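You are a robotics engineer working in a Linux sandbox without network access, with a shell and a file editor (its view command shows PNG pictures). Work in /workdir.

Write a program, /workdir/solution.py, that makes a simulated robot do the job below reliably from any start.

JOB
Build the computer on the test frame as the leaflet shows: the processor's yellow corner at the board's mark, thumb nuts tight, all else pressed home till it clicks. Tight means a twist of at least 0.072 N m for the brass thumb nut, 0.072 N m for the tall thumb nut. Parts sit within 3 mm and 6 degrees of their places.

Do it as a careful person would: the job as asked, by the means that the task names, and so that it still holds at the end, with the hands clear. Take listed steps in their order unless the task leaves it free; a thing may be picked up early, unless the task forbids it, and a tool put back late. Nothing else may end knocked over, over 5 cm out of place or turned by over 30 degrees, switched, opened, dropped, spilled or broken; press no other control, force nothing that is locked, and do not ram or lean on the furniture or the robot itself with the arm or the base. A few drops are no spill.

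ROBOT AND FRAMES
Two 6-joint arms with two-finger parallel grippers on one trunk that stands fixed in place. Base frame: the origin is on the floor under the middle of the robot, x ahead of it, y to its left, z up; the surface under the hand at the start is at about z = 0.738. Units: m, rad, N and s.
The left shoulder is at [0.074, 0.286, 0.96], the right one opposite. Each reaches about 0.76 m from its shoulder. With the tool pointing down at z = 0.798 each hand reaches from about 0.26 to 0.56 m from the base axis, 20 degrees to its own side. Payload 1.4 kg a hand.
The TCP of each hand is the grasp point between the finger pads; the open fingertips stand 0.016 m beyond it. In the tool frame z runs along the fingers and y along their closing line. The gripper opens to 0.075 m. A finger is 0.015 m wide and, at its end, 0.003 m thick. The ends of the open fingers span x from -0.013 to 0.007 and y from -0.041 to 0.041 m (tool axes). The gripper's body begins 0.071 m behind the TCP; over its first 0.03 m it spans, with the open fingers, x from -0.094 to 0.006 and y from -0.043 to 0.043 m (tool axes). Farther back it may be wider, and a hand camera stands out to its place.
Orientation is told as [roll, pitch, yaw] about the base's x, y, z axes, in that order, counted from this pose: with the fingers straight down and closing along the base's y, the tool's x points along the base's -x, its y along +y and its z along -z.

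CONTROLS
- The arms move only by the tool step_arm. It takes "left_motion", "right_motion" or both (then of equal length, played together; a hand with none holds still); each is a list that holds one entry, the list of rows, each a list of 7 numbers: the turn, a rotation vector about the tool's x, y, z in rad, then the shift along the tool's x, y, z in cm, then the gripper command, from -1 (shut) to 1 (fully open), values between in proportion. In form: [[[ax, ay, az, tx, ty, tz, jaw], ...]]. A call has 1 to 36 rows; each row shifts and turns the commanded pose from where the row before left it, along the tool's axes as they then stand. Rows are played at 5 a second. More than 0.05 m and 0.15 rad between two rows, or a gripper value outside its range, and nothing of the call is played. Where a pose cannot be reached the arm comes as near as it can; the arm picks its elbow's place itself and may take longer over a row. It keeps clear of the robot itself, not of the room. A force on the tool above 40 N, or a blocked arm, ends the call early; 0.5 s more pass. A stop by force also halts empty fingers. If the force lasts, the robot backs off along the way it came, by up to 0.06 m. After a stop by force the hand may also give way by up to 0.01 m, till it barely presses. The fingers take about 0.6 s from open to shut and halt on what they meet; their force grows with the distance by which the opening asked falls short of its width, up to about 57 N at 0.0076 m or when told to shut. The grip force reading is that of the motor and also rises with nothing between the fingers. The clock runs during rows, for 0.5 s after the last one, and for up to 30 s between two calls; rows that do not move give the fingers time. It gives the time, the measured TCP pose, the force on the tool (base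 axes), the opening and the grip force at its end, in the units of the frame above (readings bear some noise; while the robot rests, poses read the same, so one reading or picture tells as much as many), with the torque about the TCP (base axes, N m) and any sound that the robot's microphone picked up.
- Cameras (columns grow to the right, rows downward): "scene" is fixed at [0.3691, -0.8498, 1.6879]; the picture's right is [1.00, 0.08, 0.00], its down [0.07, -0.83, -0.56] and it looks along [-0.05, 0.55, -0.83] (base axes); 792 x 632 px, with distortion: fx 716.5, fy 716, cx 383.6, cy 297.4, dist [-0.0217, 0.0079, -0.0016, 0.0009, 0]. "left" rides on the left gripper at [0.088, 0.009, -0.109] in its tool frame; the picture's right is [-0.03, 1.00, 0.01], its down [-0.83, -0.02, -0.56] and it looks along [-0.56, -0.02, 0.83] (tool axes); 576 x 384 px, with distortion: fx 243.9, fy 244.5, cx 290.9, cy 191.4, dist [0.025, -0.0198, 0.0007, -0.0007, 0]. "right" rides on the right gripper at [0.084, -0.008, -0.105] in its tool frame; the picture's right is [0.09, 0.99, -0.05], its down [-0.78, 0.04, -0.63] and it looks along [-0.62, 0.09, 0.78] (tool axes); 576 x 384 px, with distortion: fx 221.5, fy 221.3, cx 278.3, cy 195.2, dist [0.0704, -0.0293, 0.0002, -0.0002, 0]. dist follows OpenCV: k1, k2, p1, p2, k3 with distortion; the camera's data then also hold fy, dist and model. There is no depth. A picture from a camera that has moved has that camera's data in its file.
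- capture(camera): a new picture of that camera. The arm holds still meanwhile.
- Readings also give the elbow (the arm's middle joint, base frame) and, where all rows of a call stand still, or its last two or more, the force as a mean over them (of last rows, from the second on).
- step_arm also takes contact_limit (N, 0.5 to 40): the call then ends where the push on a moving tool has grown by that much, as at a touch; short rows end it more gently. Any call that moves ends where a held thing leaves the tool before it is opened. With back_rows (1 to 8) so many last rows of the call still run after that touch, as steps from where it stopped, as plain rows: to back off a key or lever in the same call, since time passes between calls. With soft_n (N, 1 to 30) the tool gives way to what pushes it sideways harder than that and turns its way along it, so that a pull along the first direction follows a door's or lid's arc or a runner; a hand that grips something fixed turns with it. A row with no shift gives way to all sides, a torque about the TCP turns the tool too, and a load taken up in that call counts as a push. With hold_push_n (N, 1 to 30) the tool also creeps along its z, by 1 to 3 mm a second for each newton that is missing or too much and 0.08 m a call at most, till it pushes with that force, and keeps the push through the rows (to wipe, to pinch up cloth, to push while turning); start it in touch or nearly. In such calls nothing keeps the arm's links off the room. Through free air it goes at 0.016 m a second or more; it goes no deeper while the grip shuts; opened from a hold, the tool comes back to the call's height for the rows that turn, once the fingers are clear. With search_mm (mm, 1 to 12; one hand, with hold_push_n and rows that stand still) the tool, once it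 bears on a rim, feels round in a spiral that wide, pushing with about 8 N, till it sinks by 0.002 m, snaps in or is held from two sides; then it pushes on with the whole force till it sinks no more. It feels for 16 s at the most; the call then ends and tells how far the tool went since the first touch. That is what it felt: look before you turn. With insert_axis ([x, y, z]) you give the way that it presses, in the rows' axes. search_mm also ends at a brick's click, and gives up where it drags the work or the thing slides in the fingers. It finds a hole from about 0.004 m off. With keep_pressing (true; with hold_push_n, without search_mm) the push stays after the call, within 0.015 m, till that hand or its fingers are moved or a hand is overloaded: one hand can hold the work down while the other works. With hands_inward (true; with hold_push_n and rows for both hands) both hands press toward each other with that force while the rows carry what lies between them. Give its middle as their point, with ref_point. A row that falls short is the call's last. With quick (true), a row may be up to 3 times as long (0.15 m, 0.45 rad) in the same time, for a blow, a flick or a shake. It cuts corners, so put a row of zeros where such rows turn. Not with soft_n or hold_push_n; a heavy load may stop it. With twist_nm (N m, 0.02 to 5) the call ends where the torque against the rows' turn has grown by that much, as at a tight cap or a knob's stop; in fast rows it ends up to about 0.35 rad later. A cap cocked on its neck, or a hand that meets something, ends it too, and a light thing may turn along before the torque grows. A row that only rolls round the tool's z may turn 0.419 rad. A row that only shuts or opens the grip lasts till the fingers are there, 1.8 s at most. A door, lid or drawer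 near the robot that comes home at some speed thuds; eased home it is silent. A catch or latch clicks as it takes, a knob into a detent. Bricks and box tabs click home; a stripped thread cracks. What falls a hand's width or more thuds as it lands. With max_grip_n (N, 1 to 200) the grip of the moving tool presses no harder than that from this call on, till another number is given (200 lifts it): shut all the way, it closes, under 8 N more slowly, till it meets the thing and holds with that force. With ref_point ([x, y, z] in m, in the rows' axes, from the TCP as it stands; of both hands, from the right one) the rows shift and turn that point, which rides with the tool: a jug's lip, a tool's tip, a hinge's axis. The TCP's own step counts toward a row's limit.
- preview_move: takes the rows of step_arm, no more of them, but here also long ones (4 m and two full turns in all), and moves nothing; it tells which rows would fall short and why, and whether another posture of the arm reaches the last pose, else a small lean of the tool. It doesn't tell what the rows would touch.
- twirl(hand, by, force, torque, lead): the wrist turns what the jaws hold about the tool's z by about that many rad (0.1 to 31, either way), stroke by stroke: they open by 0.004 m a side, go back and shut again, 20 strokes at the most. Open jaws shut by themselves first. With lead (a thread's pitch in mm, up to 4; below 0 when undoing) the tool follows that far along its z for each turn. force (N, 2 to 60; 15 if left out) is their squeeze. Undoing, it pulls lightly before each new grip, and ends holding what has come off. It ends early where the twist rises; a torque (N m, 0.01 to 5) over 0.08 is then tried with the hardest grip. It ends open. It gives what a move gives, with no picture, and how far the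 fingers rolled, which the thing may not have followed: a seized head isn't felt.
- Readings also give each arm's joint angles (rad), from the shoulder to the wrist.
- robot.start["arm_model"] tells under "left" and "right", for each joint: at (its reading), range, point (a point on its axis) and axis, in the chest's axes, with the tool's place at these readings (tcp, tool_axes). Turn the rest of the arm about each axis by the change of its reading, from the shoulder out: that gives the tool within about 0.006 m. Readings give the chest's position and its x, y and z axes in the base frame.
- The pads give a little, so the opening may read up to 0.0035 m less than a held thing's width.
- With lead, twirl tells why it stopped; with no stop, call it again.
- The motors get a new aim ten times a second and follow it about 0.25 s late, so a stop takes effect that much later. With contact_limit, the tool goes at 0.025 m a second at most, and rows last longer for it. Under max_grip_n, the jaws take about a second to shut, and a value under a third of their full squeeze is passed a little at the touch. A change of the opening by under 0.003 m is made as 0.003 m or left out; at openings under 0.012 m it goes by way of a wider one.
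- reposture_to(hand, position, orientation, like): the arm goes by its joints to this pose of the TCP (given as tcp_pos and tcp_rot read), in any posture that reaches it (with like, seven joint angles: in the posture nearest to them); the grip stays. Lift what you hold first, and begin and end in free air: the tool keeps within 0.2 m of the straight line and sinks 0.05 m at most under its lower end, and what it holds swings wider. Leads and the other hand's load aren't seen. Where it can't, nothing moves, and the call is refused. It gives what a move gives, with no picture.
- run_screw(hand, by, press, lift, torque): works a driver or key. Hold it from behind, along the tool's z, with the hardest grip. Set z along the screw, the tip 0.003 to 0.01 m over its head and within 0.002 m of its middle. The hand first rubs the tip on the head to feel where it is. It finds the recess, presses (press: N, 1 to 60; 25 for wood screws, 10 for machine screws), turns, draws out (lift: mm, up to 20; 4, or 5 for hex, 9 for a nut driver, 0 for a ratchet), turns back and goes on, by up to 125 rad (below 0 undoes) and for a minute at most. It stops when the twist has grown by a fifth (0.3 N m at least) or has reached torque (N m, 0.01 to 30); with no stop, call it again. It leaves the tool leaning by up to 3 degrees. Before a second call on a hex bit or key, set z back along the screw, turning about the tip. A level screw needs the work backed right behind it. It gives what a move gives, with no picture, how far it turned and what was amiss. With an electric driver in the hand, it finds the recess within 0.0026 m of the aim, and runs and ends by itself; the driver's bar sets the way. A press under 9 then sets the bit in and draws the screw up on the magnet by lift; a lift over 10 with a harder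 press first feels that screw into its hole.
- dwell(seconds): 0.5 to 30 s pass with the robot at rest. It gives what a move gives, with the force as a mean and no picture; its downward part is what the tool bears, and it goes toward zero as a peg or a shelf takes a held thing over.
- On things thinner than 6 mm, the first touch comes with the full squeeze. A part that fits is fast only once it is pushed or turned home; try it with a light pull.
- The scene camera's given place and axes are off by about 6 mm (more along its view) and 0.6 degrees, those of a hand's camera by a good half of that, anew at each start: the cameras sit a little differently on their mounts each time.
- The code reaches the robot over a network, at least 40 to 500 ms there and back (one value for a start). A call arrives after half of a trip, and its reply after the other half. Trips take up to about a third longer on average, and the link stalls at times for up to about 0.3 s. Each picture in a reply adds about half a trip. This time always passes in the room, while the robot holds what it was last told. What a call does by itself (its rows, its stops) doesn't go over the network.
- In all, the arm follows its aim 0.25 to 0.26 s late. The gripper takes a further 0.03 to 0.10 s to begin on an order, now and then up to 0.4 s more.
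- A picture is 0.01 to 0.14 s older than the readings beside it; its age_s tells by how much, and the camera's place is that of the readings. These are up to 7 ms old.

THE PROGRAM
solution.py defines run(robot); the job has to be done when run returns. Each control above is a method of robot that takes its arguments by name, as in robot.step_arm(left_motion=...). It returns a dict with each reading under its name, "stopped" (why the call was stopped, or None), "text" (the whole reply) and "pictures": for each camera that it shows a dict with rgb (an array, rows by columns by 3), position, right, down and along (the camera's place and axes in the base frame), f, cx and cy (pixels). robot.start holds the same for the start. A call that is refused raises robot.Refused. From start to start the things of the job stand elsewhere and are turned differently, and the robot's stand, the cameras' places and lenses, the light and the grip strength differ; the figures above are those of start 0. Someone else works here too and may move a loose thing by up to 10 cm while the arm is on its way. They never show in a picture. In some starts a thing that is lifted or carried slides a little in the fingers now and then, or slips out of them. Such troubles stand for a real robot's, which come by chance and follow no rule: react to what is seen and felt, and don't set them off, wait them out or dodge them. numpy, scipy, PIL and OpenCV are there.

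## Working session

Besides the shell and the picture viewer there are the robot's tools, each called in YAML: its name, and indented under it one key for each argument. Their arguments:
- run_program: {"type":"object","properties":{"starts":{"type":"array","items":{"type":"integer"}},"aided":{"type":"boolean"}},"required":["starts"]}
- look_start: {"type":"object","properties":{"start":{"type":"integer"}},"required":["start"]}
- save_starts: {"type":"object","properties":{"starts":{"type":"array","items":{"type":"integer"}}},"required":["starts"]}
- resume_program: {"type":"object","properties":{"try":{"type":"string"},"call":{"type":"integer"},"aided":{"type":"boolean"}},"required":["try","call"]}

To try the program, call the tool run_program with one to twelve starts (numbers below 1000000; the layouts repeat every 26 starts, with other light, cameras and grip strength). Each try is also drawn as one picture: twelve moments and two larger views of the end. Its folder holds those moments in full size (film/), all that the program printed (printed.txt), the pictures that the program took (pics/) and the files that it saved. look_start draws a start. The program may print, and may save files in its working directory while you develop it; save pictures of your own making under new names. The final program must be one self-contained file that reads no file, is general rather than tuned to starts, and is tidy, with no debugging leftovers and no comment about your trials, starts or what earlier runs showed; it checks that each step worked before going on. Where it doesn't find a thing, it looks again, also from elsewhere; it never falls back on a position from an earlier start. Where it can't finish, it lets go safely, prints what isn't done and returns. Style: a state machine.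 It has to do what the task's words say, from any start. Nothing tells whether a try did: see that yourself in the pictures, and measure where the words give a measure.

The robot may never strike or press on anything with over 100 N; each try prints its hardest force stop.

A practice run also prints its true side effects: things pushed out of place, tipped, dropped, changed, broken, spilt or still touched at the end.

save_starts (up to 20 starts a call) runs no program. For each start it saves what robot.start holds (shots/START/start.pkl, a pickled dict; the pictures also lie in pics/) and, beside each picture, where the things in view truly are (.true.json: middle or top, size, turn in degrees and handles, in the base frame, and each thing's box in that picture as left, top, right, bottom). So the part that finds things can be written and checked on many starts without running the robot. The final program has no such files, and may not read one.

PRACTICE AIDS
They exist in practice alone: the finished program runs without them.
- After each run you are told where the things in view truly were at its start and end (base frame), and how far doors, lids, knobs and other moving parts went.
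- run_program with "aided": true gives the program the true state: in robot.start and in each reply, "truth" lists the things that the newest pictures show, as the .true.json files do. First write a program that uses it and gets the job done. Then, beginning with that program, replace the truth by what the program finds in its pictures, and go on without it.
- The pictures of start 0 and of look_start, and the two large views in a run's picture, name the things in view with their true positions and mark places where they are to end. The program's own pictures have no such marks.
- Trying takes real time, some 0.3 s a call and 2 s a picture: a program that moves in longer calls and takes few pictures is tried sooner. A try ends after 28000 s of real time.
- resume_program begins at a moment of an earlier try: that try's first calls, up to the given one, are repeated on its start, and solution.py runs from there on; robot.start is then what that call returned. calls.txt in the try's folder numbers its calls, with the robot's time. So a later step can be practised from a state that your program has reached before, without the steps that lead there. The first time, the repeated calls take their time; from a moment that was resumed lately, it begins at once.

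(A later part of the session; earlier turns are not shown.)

```bash
cd /workdir && cat src/l_handling.py
```

```text
# ---------------------------------------------------------------------------------------------
# Taking, passing on and setting down
# ---------------------------------------------------------------------------------------------

class Moved(Setback):
    """A part lies otherwise than the plan assumed."""


def inspect(world, arm, *things):
    """Refine the poses of things from one new picture. Tells whether the last of them was seen."""
    view = world.look(arm)
    return [world.track(view, thing) for thing in things][-1]


def landmarks(world, point, but):
    """The larger things that lie near a point."""
    near = [thing for thing in world.known([but]) if thing.parent is world.table and thing.kind is not CARRIER
            and thing.shape.radius > 0.025 and norm(thing.middle - point) < 0.16 + thing.shape.radius]
    return sorted(near, key=lambda thing: norm(thing.middle - point) - thing.shape.radius)[:3]


def observe(world, point, distance, earlier=(), steepness=0.85, thing=None):
    """Bring the camera of an empty hand to bear on a point, from another direction than the earlier ones."""
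    def preference(directions):
        return 4 * abs(directions[:, 2] + steepness) + sum(2 * np.exp(-norm(directions - old) ** 2 / 0.15) for old in earlier)

    options = [(*vantage(world, arm, point, distance, preference, thing), arm) for arm in world.arms if not world.held_by(arm)]
    _, T, arm = min(options, key=lambda option: option[0])
    if T is None:
        raise Setback("no place to look from")
    go(world, arm, T)
    return arm


def witnesses(world, thing):
    """Bring the other hand's camera to bear on a held part, across the view of the hand that holds it, if it can be done."""
    def preference(directions):
        return 3 * abs(directions[:, 2] + 0.5) + 4 * (directions @ own_view) ** 2

    point, other = thing.T[:3, 3], world.other(thing.parent)
    own_view = unit(point - thing.parent.camera().T[:3, 3])
    _, T = vantage(world, other, point, 0.14 + 0.6 * thing.shape.radius, preference, thing)
    if T is None:
        return []
    try:
        travel(world, other, T)
    except Setback:
        withdraw(world, other)
        return []
    return [other]


def look_round(world, point, distance, count, earlier=()):
    """Pictures of a place from several new directions."""
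    views = []
    for _ in range(count):
        directions = [unit(point - view.arm.camera().T[:3, 3]) for view in [*earlier, *views]]
        views.append(world.look(observe(world, point, distance, directions)))
        for thing in landmarks(world, point, None):
            world.track(views[-1], thing)
    return views


def glances(world, thing, distance, count, steepness=0.65):
    """Look at a thing from one direction after another. Yields whether it was seen."""
    directions = []
    for _ in range(count):
        arm = observe(world, thing.middle, distance, directions, steepness, thing)
        directions.append(unit(thing.middle - arm.camera().T[:3, 3]))
        yield inspect(world, arm, *thing.chain())


def shows(world, thing, distance):
    """Whether a thing is seen where it is believed to be."""
    return any(glances(world, thing, distance, 3, 0.85))


def make_sure_of(world, thing):
    """Look at a thing until it is clear which way round it lies."""
    if thing.certainty < 100:
        any(thing.certainty >= 100 for _ in glances(world, thing, 0.12 + thing.shape.radius, 3))


def level_roll(thing):
    """Give a round part that lies on its side axes of which one is level."""
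    x, y, z = thing.T[2, :3]
    if len(thing.kind.turns) > 4 and abs(z) < 0.7 and not isinstance(thing.parent, Arm):
        thing.relabel(turn(2, np.arctan2(y, x)))


def holding(arm, thing):
    return -4.5 * MM < arm.opening - thing.grasp.width * thing.world.size < 2.5 * MM


def close_on(world, arm, thing, grasp):
    """Shut the jaws, which square and centre the part between them."""
    arm.relax()
    arm.grip(0, thing.kind.squeeze)
    thing.grasp = grasp
    if not holding(arm, thing):
        arm.grip(0, thing.kind.squeeze)
    if not holding(arm, thing):
        raise Setback(f"the jaws stopped at {arm.opening / MM:.1f} mm on the {thing.kind.name}")
    closing = arm.T[:3, 1]
    along = unit(np.cross(closing, UP if thing.parent is not world.other(arm) else arm.T[:3, 2]))
    jaws = pose(np.c_[along, closing, np.cross(along, closing)], apply(arm.T, grasp.bite[None])[0])
    thing.attach(arm, covariance=thing.play(jaws, (1.5, 0.7 + thing.kind.wobble / 2, 3), (0.5, 2, 0.3)))
    arm.weight, arm.load_middle = thing.kind.weight, apply(thing.pose.T, thing.shape.middle[None])[0]
    square, thing.looks = thing.pose.placed() @ grasp.tool(world.size) @ shift(grasp.bite), 0
    world.belief.update(square.J[::2], -to_twist(square.T)[::2], np.diag(np.array([0.015, 0.015, 0.4 * MM]) ** -2))


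def advance(world, arm, thing, aim, retreat):
    """Bring the open jaws round a part, looking on the way. retreat(T, distance) gives the line of approach."""
    for distance in (0.02, 0):
        if arm.room(aim()) < 0.012:
            raise Moved(f"the {thing.kind.name} is out of this grasp's reach")
        arm.line(retreat(aim(), distance), 0.008)
        arm.settle(retreat(aim(), distance), 1.2, 2.5, 3)
        inspect(world, arm, *thing.chain())
    arm.settle(arm.unswung(aim(), aim()[:3, 3]), 1, 0.7, 4)


def check_hold(world, arm, thing):
    if not holding(arm, thing) or inspect(world, arm, thing) is False:
        raise Setback(f"the {thing.kind.name} does not sit in the fingers as it should")


def seize(world, thing, leg):
    """Take hold of a part where it lies."""
    def aim():
        return thing.T @ leg.turned @ leg.grasp.tool(world.size) @ leg.misfit

    arm, planned = leg.arm, aim()
    arm.jaws = gape(world, leg.grasp, norm(to_twist(leg.misfit)[:3]))
    go(world, arm, backed_off(planned, 0.045))
    if inspect(world, arm, *landmarks(world, thing.middle, thing), thing) is False:
        raise Setback(f"the {thing.kind.name} is not where it was")
    level_roll(thing)
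    change = to_twist(inverse(planned) @ aim())
    if norm(change[:3]) > 0.12 or norm(change[3:]) > 0.008:
        raise Moved(f"the {thing.kind.name} lies otherwise than was thought")
    advance(world, arm, thing, aim, backed_off)
    tool = leg.grasp.tool(world.size)
    thing.relabel(leg.turned @ tool @ leg.misfit @ inverse(tool))
    close_on(world, arm, thing, leg.grasp)
    inspect(world, arm, thing)


def work_loose(world, thing, holder):
    """Rock a held part out of its slot, and see that its holder does not come up with it."""
    arm, start, steps = thing.parent, thing.T, np.arange(1, 25)
    for swing in (3, 5, 7):
        rocking = shift(np.outer(steps, 0.5 * MM * UP)) @ start @ turn(0, swing * DEG * np.sin(steps * np.pi / 3))
        arm.follow(arm.nearest(rocking @ inverse(thing.pose.T)), free=False)
        view, eye, slot = world.look(arm), arm.camera().T, inverse(holder.T) @ start
        fit = max((search(view, holder.shape, inverse(eye) @ T, holder.freedom() + spread(0.7, 1.5), world.bodies(view, [holder]))
                   for T in (holder.T, thing.T @ inverse(slot))), key=lambda fit: fit.quality)
        trace('loose', fit.quality * 100, (eye @ fit.pose @ slot - start)[2, 3] * 1e3, (thing.T - start)[2, 3] * 1e3)  #DBG
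        if fit.quality < 0.4 or (eye @ fit.pose @ slot - start)[2, 3] < 0.003 + 0.35 * (thing.T - start)[2, 3]:
            return
        arm.line(start @ inverse(thing.pose.T), 0.002, free=False)
    let_go(world, thing, holder)
    raise Setback(f"the {thing.kind.name} sticks in the {holder.kind.name}")


def take(world, thing, leg):
    """Pick a part up."""
    arm, holder = leg.arm, thing.parent
    seize(world, thing, leg)
    if holder in world.of_kind(TRAY):
        work_loose(world, thing, holder)
    arm.line(lifted(arm, arm.T, arm.T[2, 3] + 0.03), 0.006)
    check_hold(world, arm, thing)
    trace('held', (apply(inverse(thing.pose.T), leg.grasp.bite[None])[0] - leg.grasp.point * world.size) @ thing.T[:3, :3].T * 1e3, 'c%.0f' % thing.certainty)  #DBG


def let_go(world, thing, support):
    """Open the jaws and draw the hand back."""
    arm = thing.parent
    arm.relax()
    thing.attach(support, covariance=thing.play(shift(thing.middle), 1.5, 1))
    if support is world.table and angle_from_up(thing.T[:3, 2]) < 0.2:
        lying = thing.pose.placed()
        world.belief.update(lying.J[:2], np.array([-lying.T[2, 1], lying.T[2, 0]]), np.eye(2) / (thing.kind.wobble * DEG) ** 2)
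    arm.grip(gape(world, thing.grasp))
    arm.follow([*straight(arm.T, backed_off(arm.T, 0.012), 0.005), backed_off(arm.T, 0.024), backed_off(arm.T)])


def slide(world, thing, leg):
    """Slide a thing along the table, with all that it carries."""
    arm = leg.arm
    seize(world, thing, leg)
    arm.weight, thing.home = 0.0, thing.T if thing.home is None else thing.home
    try:
        arm.haul(leg.station @ inverse(thing.pose.T), unit((leg.station - thing.T)[:3, 3]) * 2 * thing.kind.weight)
    except Setback:
        thing.attach(world.table)
        raise
    let_go(world, thing, world.table)
    thing.pose.loosen(thing.freedom())
    if not inspect(world, arm, thing):
        raise Setback(f"the {thing.kind.name} did not slide as it should")


def withdraw(world, arm):
    """After a mishap: note if a part has been dropped, and back off from all that is close."""
    thing = world.held_by(arm)
    arm.grip(arm.jaws, arm.squeeze)
    if thing and arm.opening < 0.5 * MM:
        thing.lose()
    if not world.held_by(arm) and not arm.jaws:
        arm.grip(arm.opening + 0.01)
    clutter, balls = Clutter.around(world, arm), load_balls(world, arm)
    if clutter.gap(arm.T, balls) < 0.02:
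        ways = np.array([arm.T, backed_off(arm.T), arm.T @ shift((0, 0, -0.05)), lifted(arm, arm.T, arm.T[2, 3] + 0.035)])
        ways = ways[3:] if world.held_by(arm) else ways
        arm.line(ways[np.argmax(clutter.gap(ways, balls, 0.05) - (arm.room(ways) < 0))], 0.008, free=False)
    if arm.stopped:
        arm.resync()


def discard(world, thing):
    """Lay a part on a free bit of table, as flat as may be, however it sits in the fingers."""
    arm, spots = thing.parent, free_spots(world, thing)
    hands = np.array([*turn(1, np.pi - np.array([0, 0.35, 0.7])), *thing.kind.rests @ inverse(thing.pose.T)])
    hands = (yaws(12)[:, None] @ hands).reshape(-1, 4, 4)
    balls, middles = load_balls(world, arm), apply(hands @ thing.pose.T, thing.shape.middle[None])[:, 0]
    heights = middles[:, 2] - (apply(hands, balls[:, :3])[..., 2] - balls[:, 3]).min(1)
    hands = (shift(spots)[:, None] @ shift(np.outer(heights - 0.008, UP) - middles) @ hands).reshape(-1, 4, 4)
    costs = 300 * np.tile(heights, len(spots)) + norm(arm.angles(hands) - arm.q)
    usable = np.flatnonzero(np.minimum(arm.room(hands), arm.room(raised(hands, 0.04))) > 0.05)
    usable = usable[Clutter.around(world, but=[thing]).gap(raised(hands[usable], 0.01), balls) > 0.008]
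    if not len(usable):
        raise Setback(f"no room to lay the {thing.kind.name} down")
    hand = hands[usable[costs[usable].argmin()]]
    go(world, arm, raised(hand, 0.04))
    arm.line(hand, 0.005, free=False)
    thing.lose()
    arm.grip(arm.opening + 0.015)
    arm.line(backed_off(hand, 0.05), 0.008)


def carry(world, thing, T):
    """Bring a held part to a pose."""
    arm, hand = thing.parent, T @ inverse(thing.pose.T)
    if arm.room(hand) < 0.008:
        raise Moved(f"the {thing.kind.name} cannot be brought there as it sits in the fingers")
    go(world, arm, hand)


def set_down(world, thing, station):
    arm = thing.parent
    carry(world, thing, raised(station, 0.022))
    inspect(world, arm, *landmarks(world, thing.middle, thing), thing)
    hand = station @ inverse(thing.pose.T)
    arm.line(raised(hand, 0.005), 0.008)
    arm.settle(raised(hand, 0.005), 1.5, 3, 2)
    arm.line(raised(hand, -0.001), 0.002, free=False)
    push(thing, station, 2.5)
    let_go(world, thing, world.table)
    if not inspect(world, arm, thing):
        raise Setback(f"the {thing.kind.name} did not stay where it was set down")


def hand_over(world, thing, leg):
    """Pass a part to the other hand."""
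    def aim():
        return thing.T @ leg.taker.tool(world.size)

    def retreat(T, distance):
        return T @ shift((0, 0, -distance))

    giver, taker = leg.arm, world.other(leg.arm)
    carry(world, thing, leg.meeting)
    check_hold(world, giver, thing)
    taker.jaws = gape(world, leg.taker) + 0.004
    travel(world, taker, retreat(aim(), ARMS_LENGTH))
    if not inspect(world, taker, thing):
        raise Setback(f"the {taker.hand} hand does not see the {thing.kind.name}")
    taker.line(retreat(aim(), 0.04))
    inspect(world, taker, thing)
    advance(world, taker, thing, aim, retreat)
    close_on(world, taker, thing, leg.taker)
    giver.grip(gape(world, leg.grasp) + 0.004)
    giver.follow([*straight(giver.T, retreat(giver.T, 0.02), 0.007), retreat(giver.T, 0.04), retreat(giver.T, ARMS_LENGTH)])
    check_hold(world, taker, thing)
    inspect(world, giver, thing)


# ---------------------------------------------------------------------------------------------
# Fitting, pressing and tightening
# ---------------------------------------------------------------------------------------------

PECKS = [np.array([np.cos(2.4 * k), np.sin(2.4 * k), 0]) * 0.45 * MM * max(k - 5, 0) ** 0.5 * bool(k % 5) for k in range(28)]
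TIGHT, LEAST_TURNS, MOST_TURNS = 0.11, 7, 11


class Seat:
    """Where a part belongs, on another thing."""

    def __init__(self, world, kind, base, place):
        self.world, self.kind, self.base, self.place = world, kind, world.of_kind(base)[0], place
        self.part, self.way, self.done, self.setbacks = None, UPRIGHT, False, 0
        self.presses, self.wound, self.tight = 0, 0.0, False

    def placed(self):
        return self.base.placed() @ self.world.sized(self.place) @ self.way

    @property
    def T(self):
        return self.placed().T

    def marks(self):
        """The things by which the seat is located. The first carries the others."""
        return list(dict.fromkeys(self.base.chain() + self.world.of_kind(FRAME)))


def bear_down(arm, hand, point, force):
    """With the hand straight above or below a pose, push down at a point until it sinks no more."""
    for _ in range(5):
        height = arm.T[2, 3]
        arm.exert(raised(hand, height - hand[2, 3]), -force * UP, point)
        if arm.T[2, 3] > height - 0.4 * MM:
            return


def push(thing, T, force):
    bear_down(thing.parent, T @ inverse(thing.pose.T), T[:3, 3], force)


def peck(arm, hand, point):
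    """Lift the hand a little, bring it down at a pose, and push lightly."""
    if arm.T[2, 3] < hand[2, 3] - 0.002:
        arm.line(raised(arm.T, hand[2, 3] + 0.003 - arm.T[2, 3]), 0.003, free=False)
    hand = arm.unswung(hand, point)
    way = [*arm.nodded(arm.T, [max(hand[2, 3] + 0.004 - arm.T[2, 3], 0)]), *arm.nodded(hand, np.array([5, 5, 3, 1, -0.5, -2]) * MM)]
    arm.exert(way[-1], -1.5 * UP, point, way)
    bear_down(arm, hand, point, 4)


def overhang(thing):
    """How far the fingertips reach below a held part."""
    return -apply(inverse(thing.pose.T), np.array([(-6.5, 0, END), (6.5, 0, END)]) * MM)[:, 2].min()


def insert(world, thing, seat):
    """Guide a held part into its seat, feeling round for it if it lands on the rim, and press it home."""
    def aim(height, offset=0.0):
        return shift(offset + height * UP) @ seat.T @ inverse(thing.pose.T)

    def sight():
        for eye in eyes:
            view = world.look(eye)
            shown = [world.track(view, one) for one in [*seat.marks(), thing]][:-1]
            logged(world, eye, [*seat.marks(), thing])  #DBG
            if eye is arm and False in shown and True not in shown:
                raise Setback(f"the {seat.marks()[0].kind.name} does not show where it was")
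        if not holding(arm, thing) or arm.room(np.array([aim(0), aim(mouth + 0.003)])).min() < 0.008:
            raise Setback(f"the {thing.kind.name} has slid too far in the fingers")
        return (thing.T - seat.T)[:3, 3]

    arm, mouth, drift = thing.parent, thing.kind.mouth * world.size, np.zeros(3)
    eyes, hover = [arm], mouth + 0.005 + 0.02 * thing.shape.radius
    carry(world, thing, raised(seat.T, mouth + 0.016))
    sight()
    arm.line(aim(hover), 0.002)
    arm.settle(aim(hover), 3, 4, 3)
    sight()
    for count, spot in enumerate(PECKS):
        peck(arm, aim(mouth, spot + drift), seat.T[:3, 3])
        eyes += witnesses(world, thing) if count == 2 else []
        miss = sight()
        trace('peck', *spot[:2] * 1e3, to_twist(inverse(seat.T) @ thing.T) * 1e3)  #DBG
        likely = miss[2] < mouth - 1.2 * MM or (count % 3 == 2 and norm(miss[:2]) < 0.8 * MM)
        if thing.kind.clicks and likely and norm(miss[:2]) < 2.5 * MM and norm(thing.grasp.point[:2]) < 0.03:
            arm.grip(0)
            press(arm, arm.T, seat.T[:3, 3])
            miss = sight()
        if clicked(arm) or (miss[2] < max(mouth - 2.5 * MM, 1.3 * MM) and norm(miss[:2]) < 2.5 * MM):
            return
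        if miss[2] < overhang(thing) + 1 * MM and norm(miss[:2]) < 0.7 * MM:
            return
        drift = np.clip(drift + 0.4 * (spot - miss) * (1, 1, 0), -2 * MM, 2 * MM)
    raise Setback(f"the {thing.kind.name} does not go into its seat")


def clicked(arm):
    return "snap" in arm.heard or "click" in arm.heard


def press(arm, hand, point):
    """With the hand about a pose, press down on a point, harder and harder. Tells whether it clicked."""
    start = arm.T[2, 3]
    for force in np.unique(np.minimum((9, 15, 20, 24, 27, 30, 33), arm.strength(hand, point))):
        if clicked(arm) or norm(arm.reply[arm.hand + "_force"]) > 35 or arm.T[2, 3] < min(start, hand[2, 3]) - 0.005:
            break
        bear_down(arm, hand, point, force)
        trace('press', force, (arm.T - hand)[:3, 3] * 1e3, arm.reply[arm.hand + "_force"])  #DBG
    bear_down(arm, hand, point, 2)
    return clicked(arm)


def press_home(world, thing):
    """Press on the middle of a part that stands in the mouth of its seat, with the fingertips or with the jaws shut on
    it. Returns the arm that did it."""
    def aim():
        return thing.T @ leg.turned @ leg.grasp.tool(world.size)

    grips, base = Grips(world, thing, thing.kind.presses), thing.parent
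    costs, ways = grips.at(thing.T)
    for a, g in np.argwhere(np.isfinite(costs)):
        costs[a, g] += 0.4 * max(30 - world.arms[a].strength(thing.T @ ways[a, g] @ grips.tools[g], thing.middle), 0)
    if not np.isfinite(costs.min()):
        raise Setback(f"no fingertip reaches the top of the {thing.kind.name}")
    a, g = np.unravel_index(costs.argmin(), costs.shape)
    arm, leg = world.arms[a], Leg(world.arms[a], grips.grasps[g], ways[a, g])
    trace('presser', 'LR'[a], leg.grasp.lean / DEG, leg.grasp.width * 1e3, costs.min())  #DBG
    arm.jaws = 0.001
    thing.failures[arm.hand, leg.grasp] += 1
    if leg.grasp.width:
        seize(world, thing, leg)
        arm.grip(0)
        press(arm, arm.T, thing.middle)
        let_go(world, thing, base)
        return arm
    go(world, arm, raised(aim(), 0.022))
    inspect(world, arm, *thing.chain())
    arm.line(raised(aim(), 0.003), 0.006)
    arm.settle(raised(aim(), 0.003), 0.7, 1.5)
    arm.line(raised(aim(), -0.002), 0.0015, free=False)
    press(arm, aim(), apply(aim(), leg.grasp.bite[None])[0])
    arm.line(raised(aim(), 0.022), 0.008)
    return arm


def sits(world, thing, seat, arm, height):
    """Whether a part is seen within some height over its seat: from where a hand is, or else from elsewhere."""
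    directions = []
    for attempt in range(3):
        arm = observe(world, thing.middle, 0.16, directions, 0.65, thing) if attempt else arm
        directions.append(unit(thing.middle - arm.camera().T[:3, 3]))
        seen = inspect(world, arm, *seat.marks(), thing)
        miss = min(to_twist(inverse(seat.T) @ thing.T @ thing.kind.turns), key=norm)
        trace('sits', miss * 1e3)  #DBG
        skew = norm(miss[:2 if thing.kind in NUTS else 3])
        if seen and norm(miss[3:5]) < 2.5 * MM and miss[5] < height and skew < 0.025 + MM / thing.shape.radius:
            return True
    return False


def stroke_for(world, nut, seat):
    """The arm and grasp that can turn a nut farthest at a time, and the angles that the stroke goes through."""
    grips, angles = Grips(world, nut), np.arange(360, -360, -10) * DEG
    hands = (raised(seat.T, 0.001) @ turn(2, angles[:36]))[:, None] @ grips.tools
    costs = np.tile(grips.by_clearance(hands, grips.by_reach(hands), grips.clutter), (2, 1, 1))
    best, best_merit = None, 0
    for a, g in np.argwhere(np.isfinite(costs).sum(0) > 8):
        arm, grasp = world.arms[a], grips.grasps[g]
        jumps = abs(np.diff(arm.angles(np.tile(hands[:, g], (2, 1, 1))), axis=0, prepend=0)).max(1)
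        good = (costs[:, a, g] < grasp.cost + grasp.lean ** 2 + 1.4) & (jumps < 0.35)
        for run in np.split(np.arange(72), np.flatnonzero(~good)):
            run = run[1:][:21]
            merit = (len(run) - 2) / (1 + costs[run, a, g].mean()) if len(run) > 4 else 0
            if merit > best_merit:
                best, best_merit = (arm, grasp, angles[run]), merit
    return best


def twist_borne(arm, leads):
    """The twist about the upright that best explains how much more the commands lead the joints."""
    J = adjoint(pose(arm.T[:3, :3], -0.01 * arm.T[:3, 2])) @ jacobian(arm.hand, arm.q)
    likely = np.diag([0.1, 0.1, 1, 5, 5, 5]) ** 2
    return -(likely @ J @ np.linalg.solve(J.T @ likely @ J + np.diag(0.5 * arm.band(arm.q) * STIFFNESS) ** 2, leads * STIFFNESS))[2]


def tighten(world, nut, seat, arm, grasp, angles):
    """Run a nut down its stud, stroke by stroke, until the pads slip on it. Tells whether it bears enough twist."""
    def hand(angle):
        return raised(seat.T, (1.5 if arm.jaws else -0.5) * MM) @ turn(2, angle) @ grasp.tool(world.size)

    def sweep(start, end):
        arm.follow(hand(np.linspace(start, end, int(abs(end - start) / 0.23) + 2)), free=False, quick=True)

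    def leads(opening):
        """Mean lead of the commands in small steps over one facet of the nut's head."""
        readings = []
        arm.grip(opening)
        for step in (9, 18, 27, 36):
            arm.follow([hand(trial - step * DEG)], free=False)
            readings.append(arm.lead())
        arm.grip(wide)
        sweep(trial - 36 * DEG, trial)
        return np.mean(readings, 0)

    first, last, trial, twist = angles[0], angles[-1], angles.mean() + 18 * DEG, 0.0
    arm.jaws = wide = gape(world, grasp)
    go(world, arm, backed_off(hand(first)))
    inspect(world, arm, *seat.marks(), nut)
    advance(world, arm, seat.base, lambda: hand(first), backed_off)
    nut.attach(seat.base, seat.placed() @ shift(UP * MM), spread(1, (0.5, 0.5, 1.5)))
    while True:
        for _ in range(round(4.5 / (first - last))):
            arm.grip(0)
            if arm.opening < 0.006:
                raise Setback(f"the jaws missed the {nut.kind.name}")
            sweep(first, last)
            seat.wound += (first - last) / (2 * np.pi)
            arm.grip(wide)
            sweep(last, first)
        if seat.wound > LEAST_TURNS:
            sweep(first, trial)
            idle = leads(wide)
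            twist = twist_borne(arm, leads(0) - idle)
            trace('twist %.1f %.3f' % (seat.wound, twist))  #DBG
            if twist > TIGHT or seat.wound > MOST_TURNS:
                break
            sweep(trial, first)
        inspect(world, arm, *seat.marks())
        arm.settle(hand(first), 1.5, 1.5, 2)
    arm.line(backed_off(arm.T), 0.008)
    return twist > TIGHT
```

```bash
cd /workdir && cat src/m_machine.py src/k_finding.py
```

```text
# ---------------------------------------------------------------------------------------------
# The job, as a state machine
# ---------------------------------------------------------------------------------------------

# The leaflet's steps: the part, what it goes on, and where (mm at full size).
STEPS = [(BOARD, FRAME, (0, 0, 25.2)),
         *[(BRASS_NUT, FRAME, (x, y, 26.8)) for x, y in STUDS],
         (PROCESSOR, BOARD, (-5, 12, 4.5)),
         (STORAGE, BOARD, (68.5, 16, 1.8)),
         (SINK, BOARD, (-5, 12, 8.9)),
         *[(TALL_NUT, BOARD, (x, y, 15.4)) for x, y in POSTS],
         (FAN, SINK, (0, 0, 30.3)),
         (GUARD, FAN, (0, 0, 8.6)),
         (MEMORY, BOARD, (0, -36, 2.6)),
         (MEMORY, BOARD, (0, -60, 2.6)),
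         (STICK, BOARD, (0, -78, 2.5)),
         (CARD, BOARD, (-73, 2, 1.8))]

# Hand poses for the first look round: bearing outward from the shoulder, distance, lean, side tilt and roll.
SURVEY = [(55, 0.24, -10, 0, 0), (38, 0.40, 8, 0, -20), (20, 0.28, -8, 0, -100), (15, 0.32, -8, -12, -30), (10, 0.40, 12, 10, 20),
          (-20, 0.28, -8, 0, 100), (-20, 0.25, -10, 12, 25), (-15, 0.40, 10, -10, -20), (-42, 0.40, 8, 0, 15), (-45, 0.33, -5, 0, 0)]
PATIENCE = 12  # setbacks in one step, after which the job is given up


def look_over_table(world, swerve):
    """Pictures of the whole table. swerve (degrees) varies the places from which they are taken."""
    views = []
    for arm in world.arms:
        park(world, world.other(arm))
        arm.jaws, outward = 0.06, np.sign(SHOULDER[arm.hand][1])
        for bearing, distance, lean, side, roll in SURVEY:
            travel(world, arm, shift(SHOULDER[arm.hand]) @ turn(2, outward * (bearing + swerve / 3) * DEG) @ shift((distance, 0, -0.01))
                   @ turn(1, -lean * DEG) @ turn(0, side * DEG) @ turn(2, np.clip(roll + swerve, -100, 100) * DEG) @ DOWN)
            views.append(world.look(arm))
    return views


class State(enum.Enum):
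    SURVEY = "survey"
    CHOOSE = "choose"
    FIND = "find"
    PLAN = "plan"
    SLIDE = "slide"
    TAKE = "take"
    SET_DOWN = "set_down"
    HAND_OVER = "hand_over"
    INSERT = "insert"
    CHECK = "check"
    PRESS = "press"
    TIGHTEN = "tighten"
    RECOVER = "recover"
    TIDY = "tidy"
    FINISH = "finish"
    DONE = "done"


class Builder:
    """Each state is a method that does its work and returns the next state."""

    def __init__(self, robot):
        self.robot, self.world = robot, World(robot, KIT)
        self.seats = [Seat(self.world, *step) for step in STEPS]
        self.tray, self.stick = self.world.of_kind(TRAY, STICK)
        self.seat, self.thing, self.leg, self.arm, self.surveys = self.seats[0], None, None, None, 0

    def step(self, state):
        if self.seat.setbacks > PATIENCE:
            state = State.FINISH
        try:
            return getattr(self, state.value)()
        except Moved as change:
            print(f"{state.value}: {change}")
            self.seat.setbacks += 0.3
            return State.CHOOSE if state is State.SLIDE or self.seat.part else State.PLAN
        except (Setback, self.robot.Refused) as setback:
            print(f"{state.value}: {setback}")
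            self.seat.setbacks += 1
            if state in (State.SLIDE, State.TAKE, State.HAND_OVER, State.INSERT):
                self.thing.failures[self.leg.arm.hand, self.leg.grasp] += 1
            if state is State.INSERT and clicked(self.arm):
                self.seat.part = self.thing
            return State.RECOVER

    def survey(self):
        """Look over the whole table for all that is missing."""
        world, again = self.world, self.surveys > 0
        views = look_over_table(world, 35 * np.sin(2 * self.surveys))
        self.surveys += 1
        for view in views:
            world.see_fingers(view)
        discover(world, views, world.of_kind(FRAME, BOARD, GUARD, CARD, FAN, STORAGE, SINK), again)
        discover(world, views, [self.tray])
        world.chart = Chart(world, views)
        close = look_round(world, self.tray.middle, 0.19, 3) if self.tray.found and not again else []
        for kind in (MEMORY, STICK):
            discover(world, close or views, world.of_kind(kind), again)
        for kinds in ([PROCESSOR], NUTS):
            discover(world, views, world.of_kind(*kinds), again)
        world.chart = Chart(world, views + close)
        return State.CHOOSE

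    def choose(self):
        """Take up the next step, with the handiest part that is free for it. The stick stands so loosely on the
        slotted stand that it is set aside before anything else is pulled out of the stand."""
        def unhandiness(thing):
            if not thing.found:
                return 10 + (thing.hint is None) - 20 * (thing.kind is MEMORY and thing.hint is not None)
            return -30 if isinstance(thing.parent, Arm) else norm(thing.middle - seat.T[:3, 3] * (thing.kind in NUTS))

        if self.seats[-1].done:
            return State.TIDY
        self.seat = seat = next(seat for seat in self.seats if not seat.done)
        if not seat.base.found:
            self.thing = seat.marks()[0]
            return State.FIND
        if seat.part:
            self.thing = seat.part
            return State.CHECK
        free = [thing for thing in self.world.of_kind(seat.kind) if all(other.part is not thing for other in self.seats)]
        for thing in free if seat.kind in (MEMORY, STICK) and self.tray.found and not seat.setbacks else ():
            thing.hint = self.tray.T if thing.hint is None else thing.hint
        self.thing = min(free, key=unhandiness)
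        if self.thing.parent is self.stick.parent is self.tray or isinstance(self.stick.parent, Arm):
            self.thing = self.stick
        if self.thing.parent is self.world.table and seat.kind in NUTS:
            self.thing.lose()
        return State.PLAN if self.thing.found else State.FIND

    def find(self):
        """Look closely round the place where a part was last seen, for all that is missing there."""
        world, thing, views = self.world, self.thing, []
        for distance in (0.16, 0.23) if thing.hint is not None else ():
            place = np.r_[apply(thing.hint, thing.shape.middle[None])[0, :2], world.level + 0.015]
            views += look_round(world, place, distance + thing.shape.radius, 2, views)
            lost = [one for one in world.things if not one.parent and one.hint is not None and norm(one.hint[:2, 3] - place[:2]) < 0.12]
            for kind in dict.fromkeys(one.kind for one in lost):
                discover(world, views, [one for one in lost if one.kind is kind], strayed=True)
            if thing.found:
                return State.PLAN if thing.kind in NUTS else State.CHOOSE
        self.seat.setbacks, thing.hint = self.seat.setbacks + 3, None
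        return State.SURVEY

    def plan(self):
        """Choose hands and grasps for the part, or else slide what carries it, or its seat, within reach."""
        world, thing, tray, work = self.world, self.thing, self.tray, self.seat.marks()[0]
        seat = next(seat for seat in self.seats if seat.kind is thing.kind and not seat.done)
        for one in [work, *thing.chain()] if not isinstance(thing.parent, Arm) else ():
            make_sure_of(world, one)
        level_roll(thing)
        seat.way = UPRIGHT
        route = Route(world, thing, seat.T, [] if seat is self.seat else [(tray.middle + 0.08 * inward(arm, tray.T), 0.15) for arm in world.arms])
        self.leg = route.first_leg()
        if isinstance(thing.parent, Arm):
            if self.leg:
                return self.onward()
            discard(world, thing)
            raise Setback(f"no way leads on with the {thing.kind.name} as it sat in the fingers")
        awkward = not self.leg or thing.kind is MEMORY and route.taking.min() > 2.2
        if awkward and thing.parent is tray and self.can_slide(tray, [(rider, rider.T) for rider in tray.riders()], 4):
            return State.SLIDE
        if self.leg:
            return State.TAKE
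        if self.can_slide(work, [(thing, seat.T)]):
            return State.SLIDE
        self.seat.setbacks += 3
        raise Setback(f"no way brings the {thing.kind.name} to its seat")

    def can_slide(self, carrier, *aims):
        """Make it the next move to slide a thing, if that helps and can be done."""
        leg = sliding(self.world, carrier, *aims)
        if leg:
            self.thing, self.leg = carrier, leg
        return bool(leg)

    def onward(self):
        if self.leg.station is not None:
            return State.SET_DOWN
        return State.HAND_OVER if self.leg.taker else State.INSERT

    def slide(self):
        slide(self.world, self.thing, self.leg)
        self.seat.setbacks += 0.5
        return State.CHOOSE

    def take(self):
        take(self.world, self.thing, self.leg)
        return self.onward()

    def set_down(self):
        set_down(self.world, self.thing, self.leg.station)
        self.seat.setbacks += 0.5
        return State.PLAN if self.thing.kind is self.seat.kind else State.CHOOSE

    def hand_over(self):
        hand_over(self.world, self.thing, self.leg)
        self.seat.setbacks += 0.5
        return State.PLAN

    def insert(self):
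        world, thing, seat = self.world, self.thing, self.seat
        self.arm, seat.way, seat.presses, seat.wound, seat.tight = self.leg.arm, self.leg.way, 0, 0.0, False
        for arm in world.arms:
            arm.heard = ""
        insert(world, thing, seat)
        seat.part = thing
        let_go(world, thing, seat.base)
        return State.CHECK

    def check(self):
        """A part is home when it has clicked or, if it has no catch, is seen to lie flush. A nut is home on two of
        three signs: it bears the twist, it lies flush, it has been given far more turns than its thread has."""
        def within(height):
            return sits(self.world, self.thing, seat, self.arm, height)

        seat, kind = self.seat, self.seat.kind
        flush, entered, overwound = 1.1 * MM + 0.15 * kind.mouth, 0.6 * kind.mouth, seat.wound > MOST_TURNS
        if kind.clicks:
            if any(map(clicked, self.world.arms)):
                return self.complete()
            if seat.presses < 3 and within(entered + 1.5 * MM):
                return State.PRESS
        elif kind in NUTS:
            if seat.tight and overwound or (seat.tight or overwound) and within(flush):
                return self.complete()
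            if seat.tight or not overwound and within(entered):
                return State.TIGHTEN
        elif within(flush):
            return self.complete()
        seat.part = None
        raise Setback(f"the {kind.name} does not sit on its seat")

    def complete(self):
        """From now on the part moves with what it sits on; but the frame is located by the board, which hides it."""
        thing, seat = self.thing, self.seat
        tilt = 0.6 if thing.kind in (BOARD, SINK) else 0.25
        thing.attach(seat.base, seat.placed(), spread((0.05, 0.05, 0.4), (tilt, tilt, 0.3)), seated=True)
        if thing.kind is BOARD:
            thing.attach(self.world.table)
            seat.base.attach(thing, seated=True)
            thing.home = thing.T if seat.base.home is None else seat.base.home @ inverse(seat.base.pose.T)
        seat.done = True
        return State.CHOOSE

    def press(self):
        self.seat.presses += 1
        self.arm = press_home(self.world, self.thing)
        return State.CHECK

    def tighten(self):
        world, thing, seat = self.world, self.thing, self.seat
        stroke = stroke_for(world, thing, seat)
        if not stroke and self.can_slide(seat.marks()[0], [(thing, seat.T)]):
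            return State.SLIDE
        if not stroke:
            raise Setback(f"no hand can turn the {thing.kind.name}")
        trace('stroke', stroke[0].hand, stroke[1].lean / DEG, np.ptp(stroke[2]) / DEG)  #DBG
        self.arm = stroke[0]
        seat.tight = tighten(world, thing, seat, *stroke)
        return State.CHECK

    def recover(self):
        """Get the hands clear, and see what has become of the work and of the part."""
        world, thing, work = self.world, self.thing, self.seat.marks()[0]
        if thing and thing is self.seat.part and isinstance(thing.parent, Arm):
            let_go(world, thing, self.seat.base)
        for arm in sorted(world.arms, key=lambda arm: bool(world.held_by(arm))):
            withdraw(world, arm)
        if not thing:
            return State.SURVEY
        if work.found and not shows(world, work, 0.26):
            work.lose()
        if isinstance(thing.parent, Arm):
            thing.pose.loosen(thing.freedom())
            if not (work.found and holding(thing.parent, thing) and inspect(world, thing.parent, thing)):
                discard(world, thing)
        elif thing is not work and thing is not self.seat.part:
            if thing.kind in (TRAY, MEMORY, STICK) and self.tray.found and not shows(world, self.tray, 0.22):
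                self.tray.lose()
            if thing.found and thing is not self.tray:
                thing.lose()
            if work.found and not thing.found:
                return State.FIND
        return State.CHOOSE

    def tidy(self):
        """Slide back what has been moved from its place."""
        for thing in (self.tray, self.seat.marks()[0]):
            if thing.home is not None and not thing.found:
                self.thing = thing
                return State.FIND
            if thing.home is not None and self.can_slide(thing):
                return State.SLIDE
        return State.FINISH

    def finish(self):
        """Lay down whatever is held, take the hands away, and say what is left undone."""
        world = self.world
        for arm in world.arms:
            try:
                withdraw(world, arm)
                if world.held_by(arm):
                    discard(world, world.held_by(arm))
                park(world, arm)
            except (Setback, self.robot.Refused) as setback:
                print(f"finish: {setback}")
        undone = [seat.kind.name for seat in self.seats if not seat.done]
        print("Not fitted: " + ", ".join(undone) if undone else "All parts are fitted.")
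        return State.DONE


def run(robot):
    builder, state = Builder(robot), State.SURVEY
    while state is not State.DONE:
        state = builder.step(state)


# ---------------------------------------------------------------------------------------------
# Finding the parts and the free table
# ---------------------------------------------------------------------------------------------

class Sighting:
    """A place in a view that looks like a part of some kind, lying in the pose `rest`."""

    def __init__(self, world, view, kind, rest, wobble):
        self.view, self.rest, self.wobble = view, rest, wobble
        shape, others, eye = kind.shape.scaled(world.size), world.bodies(view), inverse(view.arm.camera().T)
        self.place, step = apply(rest, shape.middle[None])[0], shape.radius / MM / 8 + 1
        self.extent = np.cov(apply(rest, shape.corners).T)
        doubt = play(rest, shift(self.place), (2 + wobble, 2 + wobble, 6), (step, step, 4))
        pixels = step * MM * view.focal[0] / norm((eye @ rest)[:3, 3])
        self.fit = Fit(view, shape, eye @ rest, doubt, others, [reach for reach in (20, 10, 5) if reach < 2.5 * pixels] + [3, 2])
        self.colour = colour_match(view, shape, self.fit.pose, others) if self.fit.quality > 0.3 else 0
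        self.score = self.fit.quality * self.colour * min(self.fit.length / 50, 1) ** 0.5


def spot(world, view, things, strayed):
    """The likeliest sightings of parts of one kind. One that has strayed may lie in any way, off its holder,
    or askew on top of other things."""
    kind, count = things[0].kind, len(things) + 1
    for thing in things:
        if thing.hint is not None and apply(thing.hint, thing.shape.corners)[:, 2].min() > world.level + 0.015:
            yield Sighting(world, view, kind, thing.hint, 8)
    open_pixels = view.uncovered(world.bodies(view, [thing for thing in world.known() if thing.kind in (TRAY, CARRIER)]))
    ground = view.wooden(view.features) | (open_pixels > view.uncovered(world.bodies(view)))
    rests = {kind.perch: range(kind.usual_rests)} | ({0.0: range(len(kind.rests))} if strayed else {})
    for perch, numbers in rests.items():
        poses = likely_poses(view, view.arm.camera().T, kind, world.size, numbers, world.level + perch * world.size, open_pixels, ground)
        for rest in itertools.islice(poses, count * len(numbers)):
            yield Sighting(world, view, kind, rest, kind.wobble)


def strongest_group(world, sightings):
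    """The sightings that agree on the likeliest pose, the best first; their weight; and those of other places."""
    places, extents = np.array([s.place for s in sightings]), np.array([s.extent.ravel() for s in sightings])
    doubts = np.array([np.trace(world.belief.covariance(world.seen_from(s.view, world.belief.certain(s.rest)).J)[3:, 3:])
                       for s in sightings])
    together = norm(places[:, None] - places) < 0.008 + 2 * np.sqrt(doubts[:, None] + doubts)
    alike = together & (norm(extents[:, None] - extents) < 0.5 * norm(extents)) & (abs(places[:, None, 2] - places[:, 2]) < 0.003)
    weights = alike @ np.array([sighting.score ** 2 for sighting in sightings])
    group = sorted(itertools.compress(sightings, alike[weights.argmax()]), key=lambda sighting: -sighting.score)
    return group, np.sqrt(weights.max()), list(itertools.compress(sightings, ~together[weights.argmax()]))


def adopt(world, thing, group):
    """Take a group of sightings for a thing. Yields views with fits that agree on the thing's axes."""
    thing.attach(world.table, world.table.placed() @ (inverse(world.table.T) @ group[0].rest))
    tilt = thing.kind.wobble
    thing.pose.loosen(thing.play(shift(thing.middle), (tilt, tilt, 20), (60, 60, 0.4 + tilt / 5)))
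    thing.evidence[:] = 0
    labels = (thing.lookalikes[:, None] @ thing.kind.turns).reshape(-1, 4, 4)
    for sighting in group:
        view, angles = sighting.view, norm(to_twist(inverse(thing.T) @ sighting.rest @ labels)[:, :3])
        fit = Fit(view, thing.shape, sighting.fit.pose @ labels[angles.argmin()], thing.play(shift(thing.middle), 2, 4),
                  world.bodies(view, [thing]))
        if angles.min() < 0.4 and fit.quality > 0.35:
            yield view, thing, fit


def confirm(world, thing, views):
    """Views with fits that bear a newly found thing out; none if most views deny it."""
    seen, denials = [], 0
    for view in views:
        doubt, others = thing.play(shift(thing.middle), 1.5, 3), world.bodies(view, [thing])
        fit = Fit(view, thing.shape, inverse(view.arm.camera().T) @ thing.T, doubt, others)
        if fit.length > 15 and fit.quality > 0.4:
            seen.append((view, thing, world.tell_apart(view, thing, fit, doubt, others)))
        denials += fit.length > 40 and fit.quality < 0.25
    return seen if len(seen) > denials else []


def discover(world, views, wanted, strayed=False):
    """Look in pictures for those of some things that are missing, and learn the arms' errors on the way."""
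    def measure():
        for view, thing, fit in fits:
            seen = world.seen_from(view, thing.placed())
            fit.resize(thing.shape)
            J, miss, information = world.reading(seen, fit)
            yield J, miss, blunted(information, play(seen.T, np.eye(4), 0.2, 1))

    missing = {kind: [thing for thing in wanted if thing.kind is kind and not thing.parent] for kind in KIT}
    spotted = {kind: [sighting for view in views for sighting in spot(world, view, things, strayed) if sighting.score > 0.1]
               for kind, things in missing.items() if things}
    fits, found = [], []
    for kind, sightings in spotted.items():
        for thing in missing[kind]:
            group, weight, sightings = strongest_group(world, sightings) if sightings else ([], 0, [])
            thing.weight = weight  #DBG
            if weight > 0.2:
                found.append(thing)
                fits += adopt(world, thing, group)
        kind.next = strongest_group(world, sightings)[1] if sightings else 0  #DBG
    world.belief.adjust(measure)
    fits = []
    for thing in found:
        confirmed = confirm(world, thing, views)
        fits += confirmed
        thing.parent = thing.parent if confirmed else None
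    world.belief.P = world.belief.adjust(measure)
    for thing in found:
        if thing.kind is PROCESSOR and thing.parent and thing.T[2, 3] > world.level + 0.006:
            world.of_kind(CARRIER)[0].attach(world.table, thing.placed() @ world.sized((0, 0, -11.2)))
    lodge(world, world.of_kind(TRAY)[0])


def lodge(world, tray):
    """Parts that stand on the slotted stand move with it. One in its outer slot tells which way round it is."""
    for thing in world.of_kind(MEMORY, STICK):
        if tray.found and thing.parent is world.table and angle_from_up(thing.T[:3, 2]) < 0.3:
            place = (inverse(tray.T) @ thing.T)[:3, 3]
            if (abs(place[:2]) < tray.shape.high[:2]).all():
                thing.attach(tray, covariance=spread((1.5, 0.1, 1), (2, 2, 0.1)), seated=True)
                if thing.kind is MEMORY and abs(place[1]) > 0.031:
                    tray.relabel(tray.lookalikes[int(place[1] < 0)])
                    tray.evidence[1] = -300


class Chart:
    """Map of the table top: how far each place is from its edge, and from anything large that is not a part."""

    CELL, CORNER, SHAPE = 0.01, np.array([-0.2, -1.1]), (160, 220)

    def __init__(self, world, views):
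        places = np.argwhere(np.ones(self.SHAPE)) * self.CELL + self.CORNER
        looks, votes = np.zeros((2, *self.SHAPE))
        for view in views:
            seen = apply(inverse(view.arm.camera().T), np.c_[places, np.full(len(places), world.level)])
            cells = view.cells(view.project(seen).reshape(*self.SHAPE, 2))
            shown = view.uncovered(world.bodies(view))[cells]
            looks += shown
            votes += shown * view.wooden(view.features[cells])
        wood = np.uint8(votes > 0.3 * looks)
        _, pieces, sizes, _ = cv2.connectedComponentsWithStats(cv2.erode(wood, np.ones((3, 3))))
        largest = np.argwhere(pieces == 1 + sizes[1:, cv2.CC_STAT_AREA].argmax())
        parts = np.transpose(self.cells(np.array([thing.middle for thing in world.known()])))
        top = cv2.fillConvexPoly(np.zeros_like(wood), cv2.convexHull(np.int32(np.vstack([largest, parts])[:, ::-1])), 1)
        strange = cv2.morphologyEx(top * (1 - wood) * (looks > 0), cv2.MORPH_OPEN, cv2.getStructuringElement(cv2.MORPH_ELLIPSE, (7, 7)))
        strange = cv2.dilate(strange, np.ones((5, 5))) * (1 - wood) * (looks > 0)
        self.to_edge, self.to_strange = ((cv2.distanceTransform(mask, cv2.DIST_L2, 5) - 0.5) * self.CELL for mask in (top, 1 - strange))

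    def cells(self, points):
        whole = np.clip((points[..., :2] - self.CORNER) / self.CELL + 0.5, 0, np.array(self.SHAPE) - 1).astype(int)
        return whole[..., 0], whole[..., 1]
```

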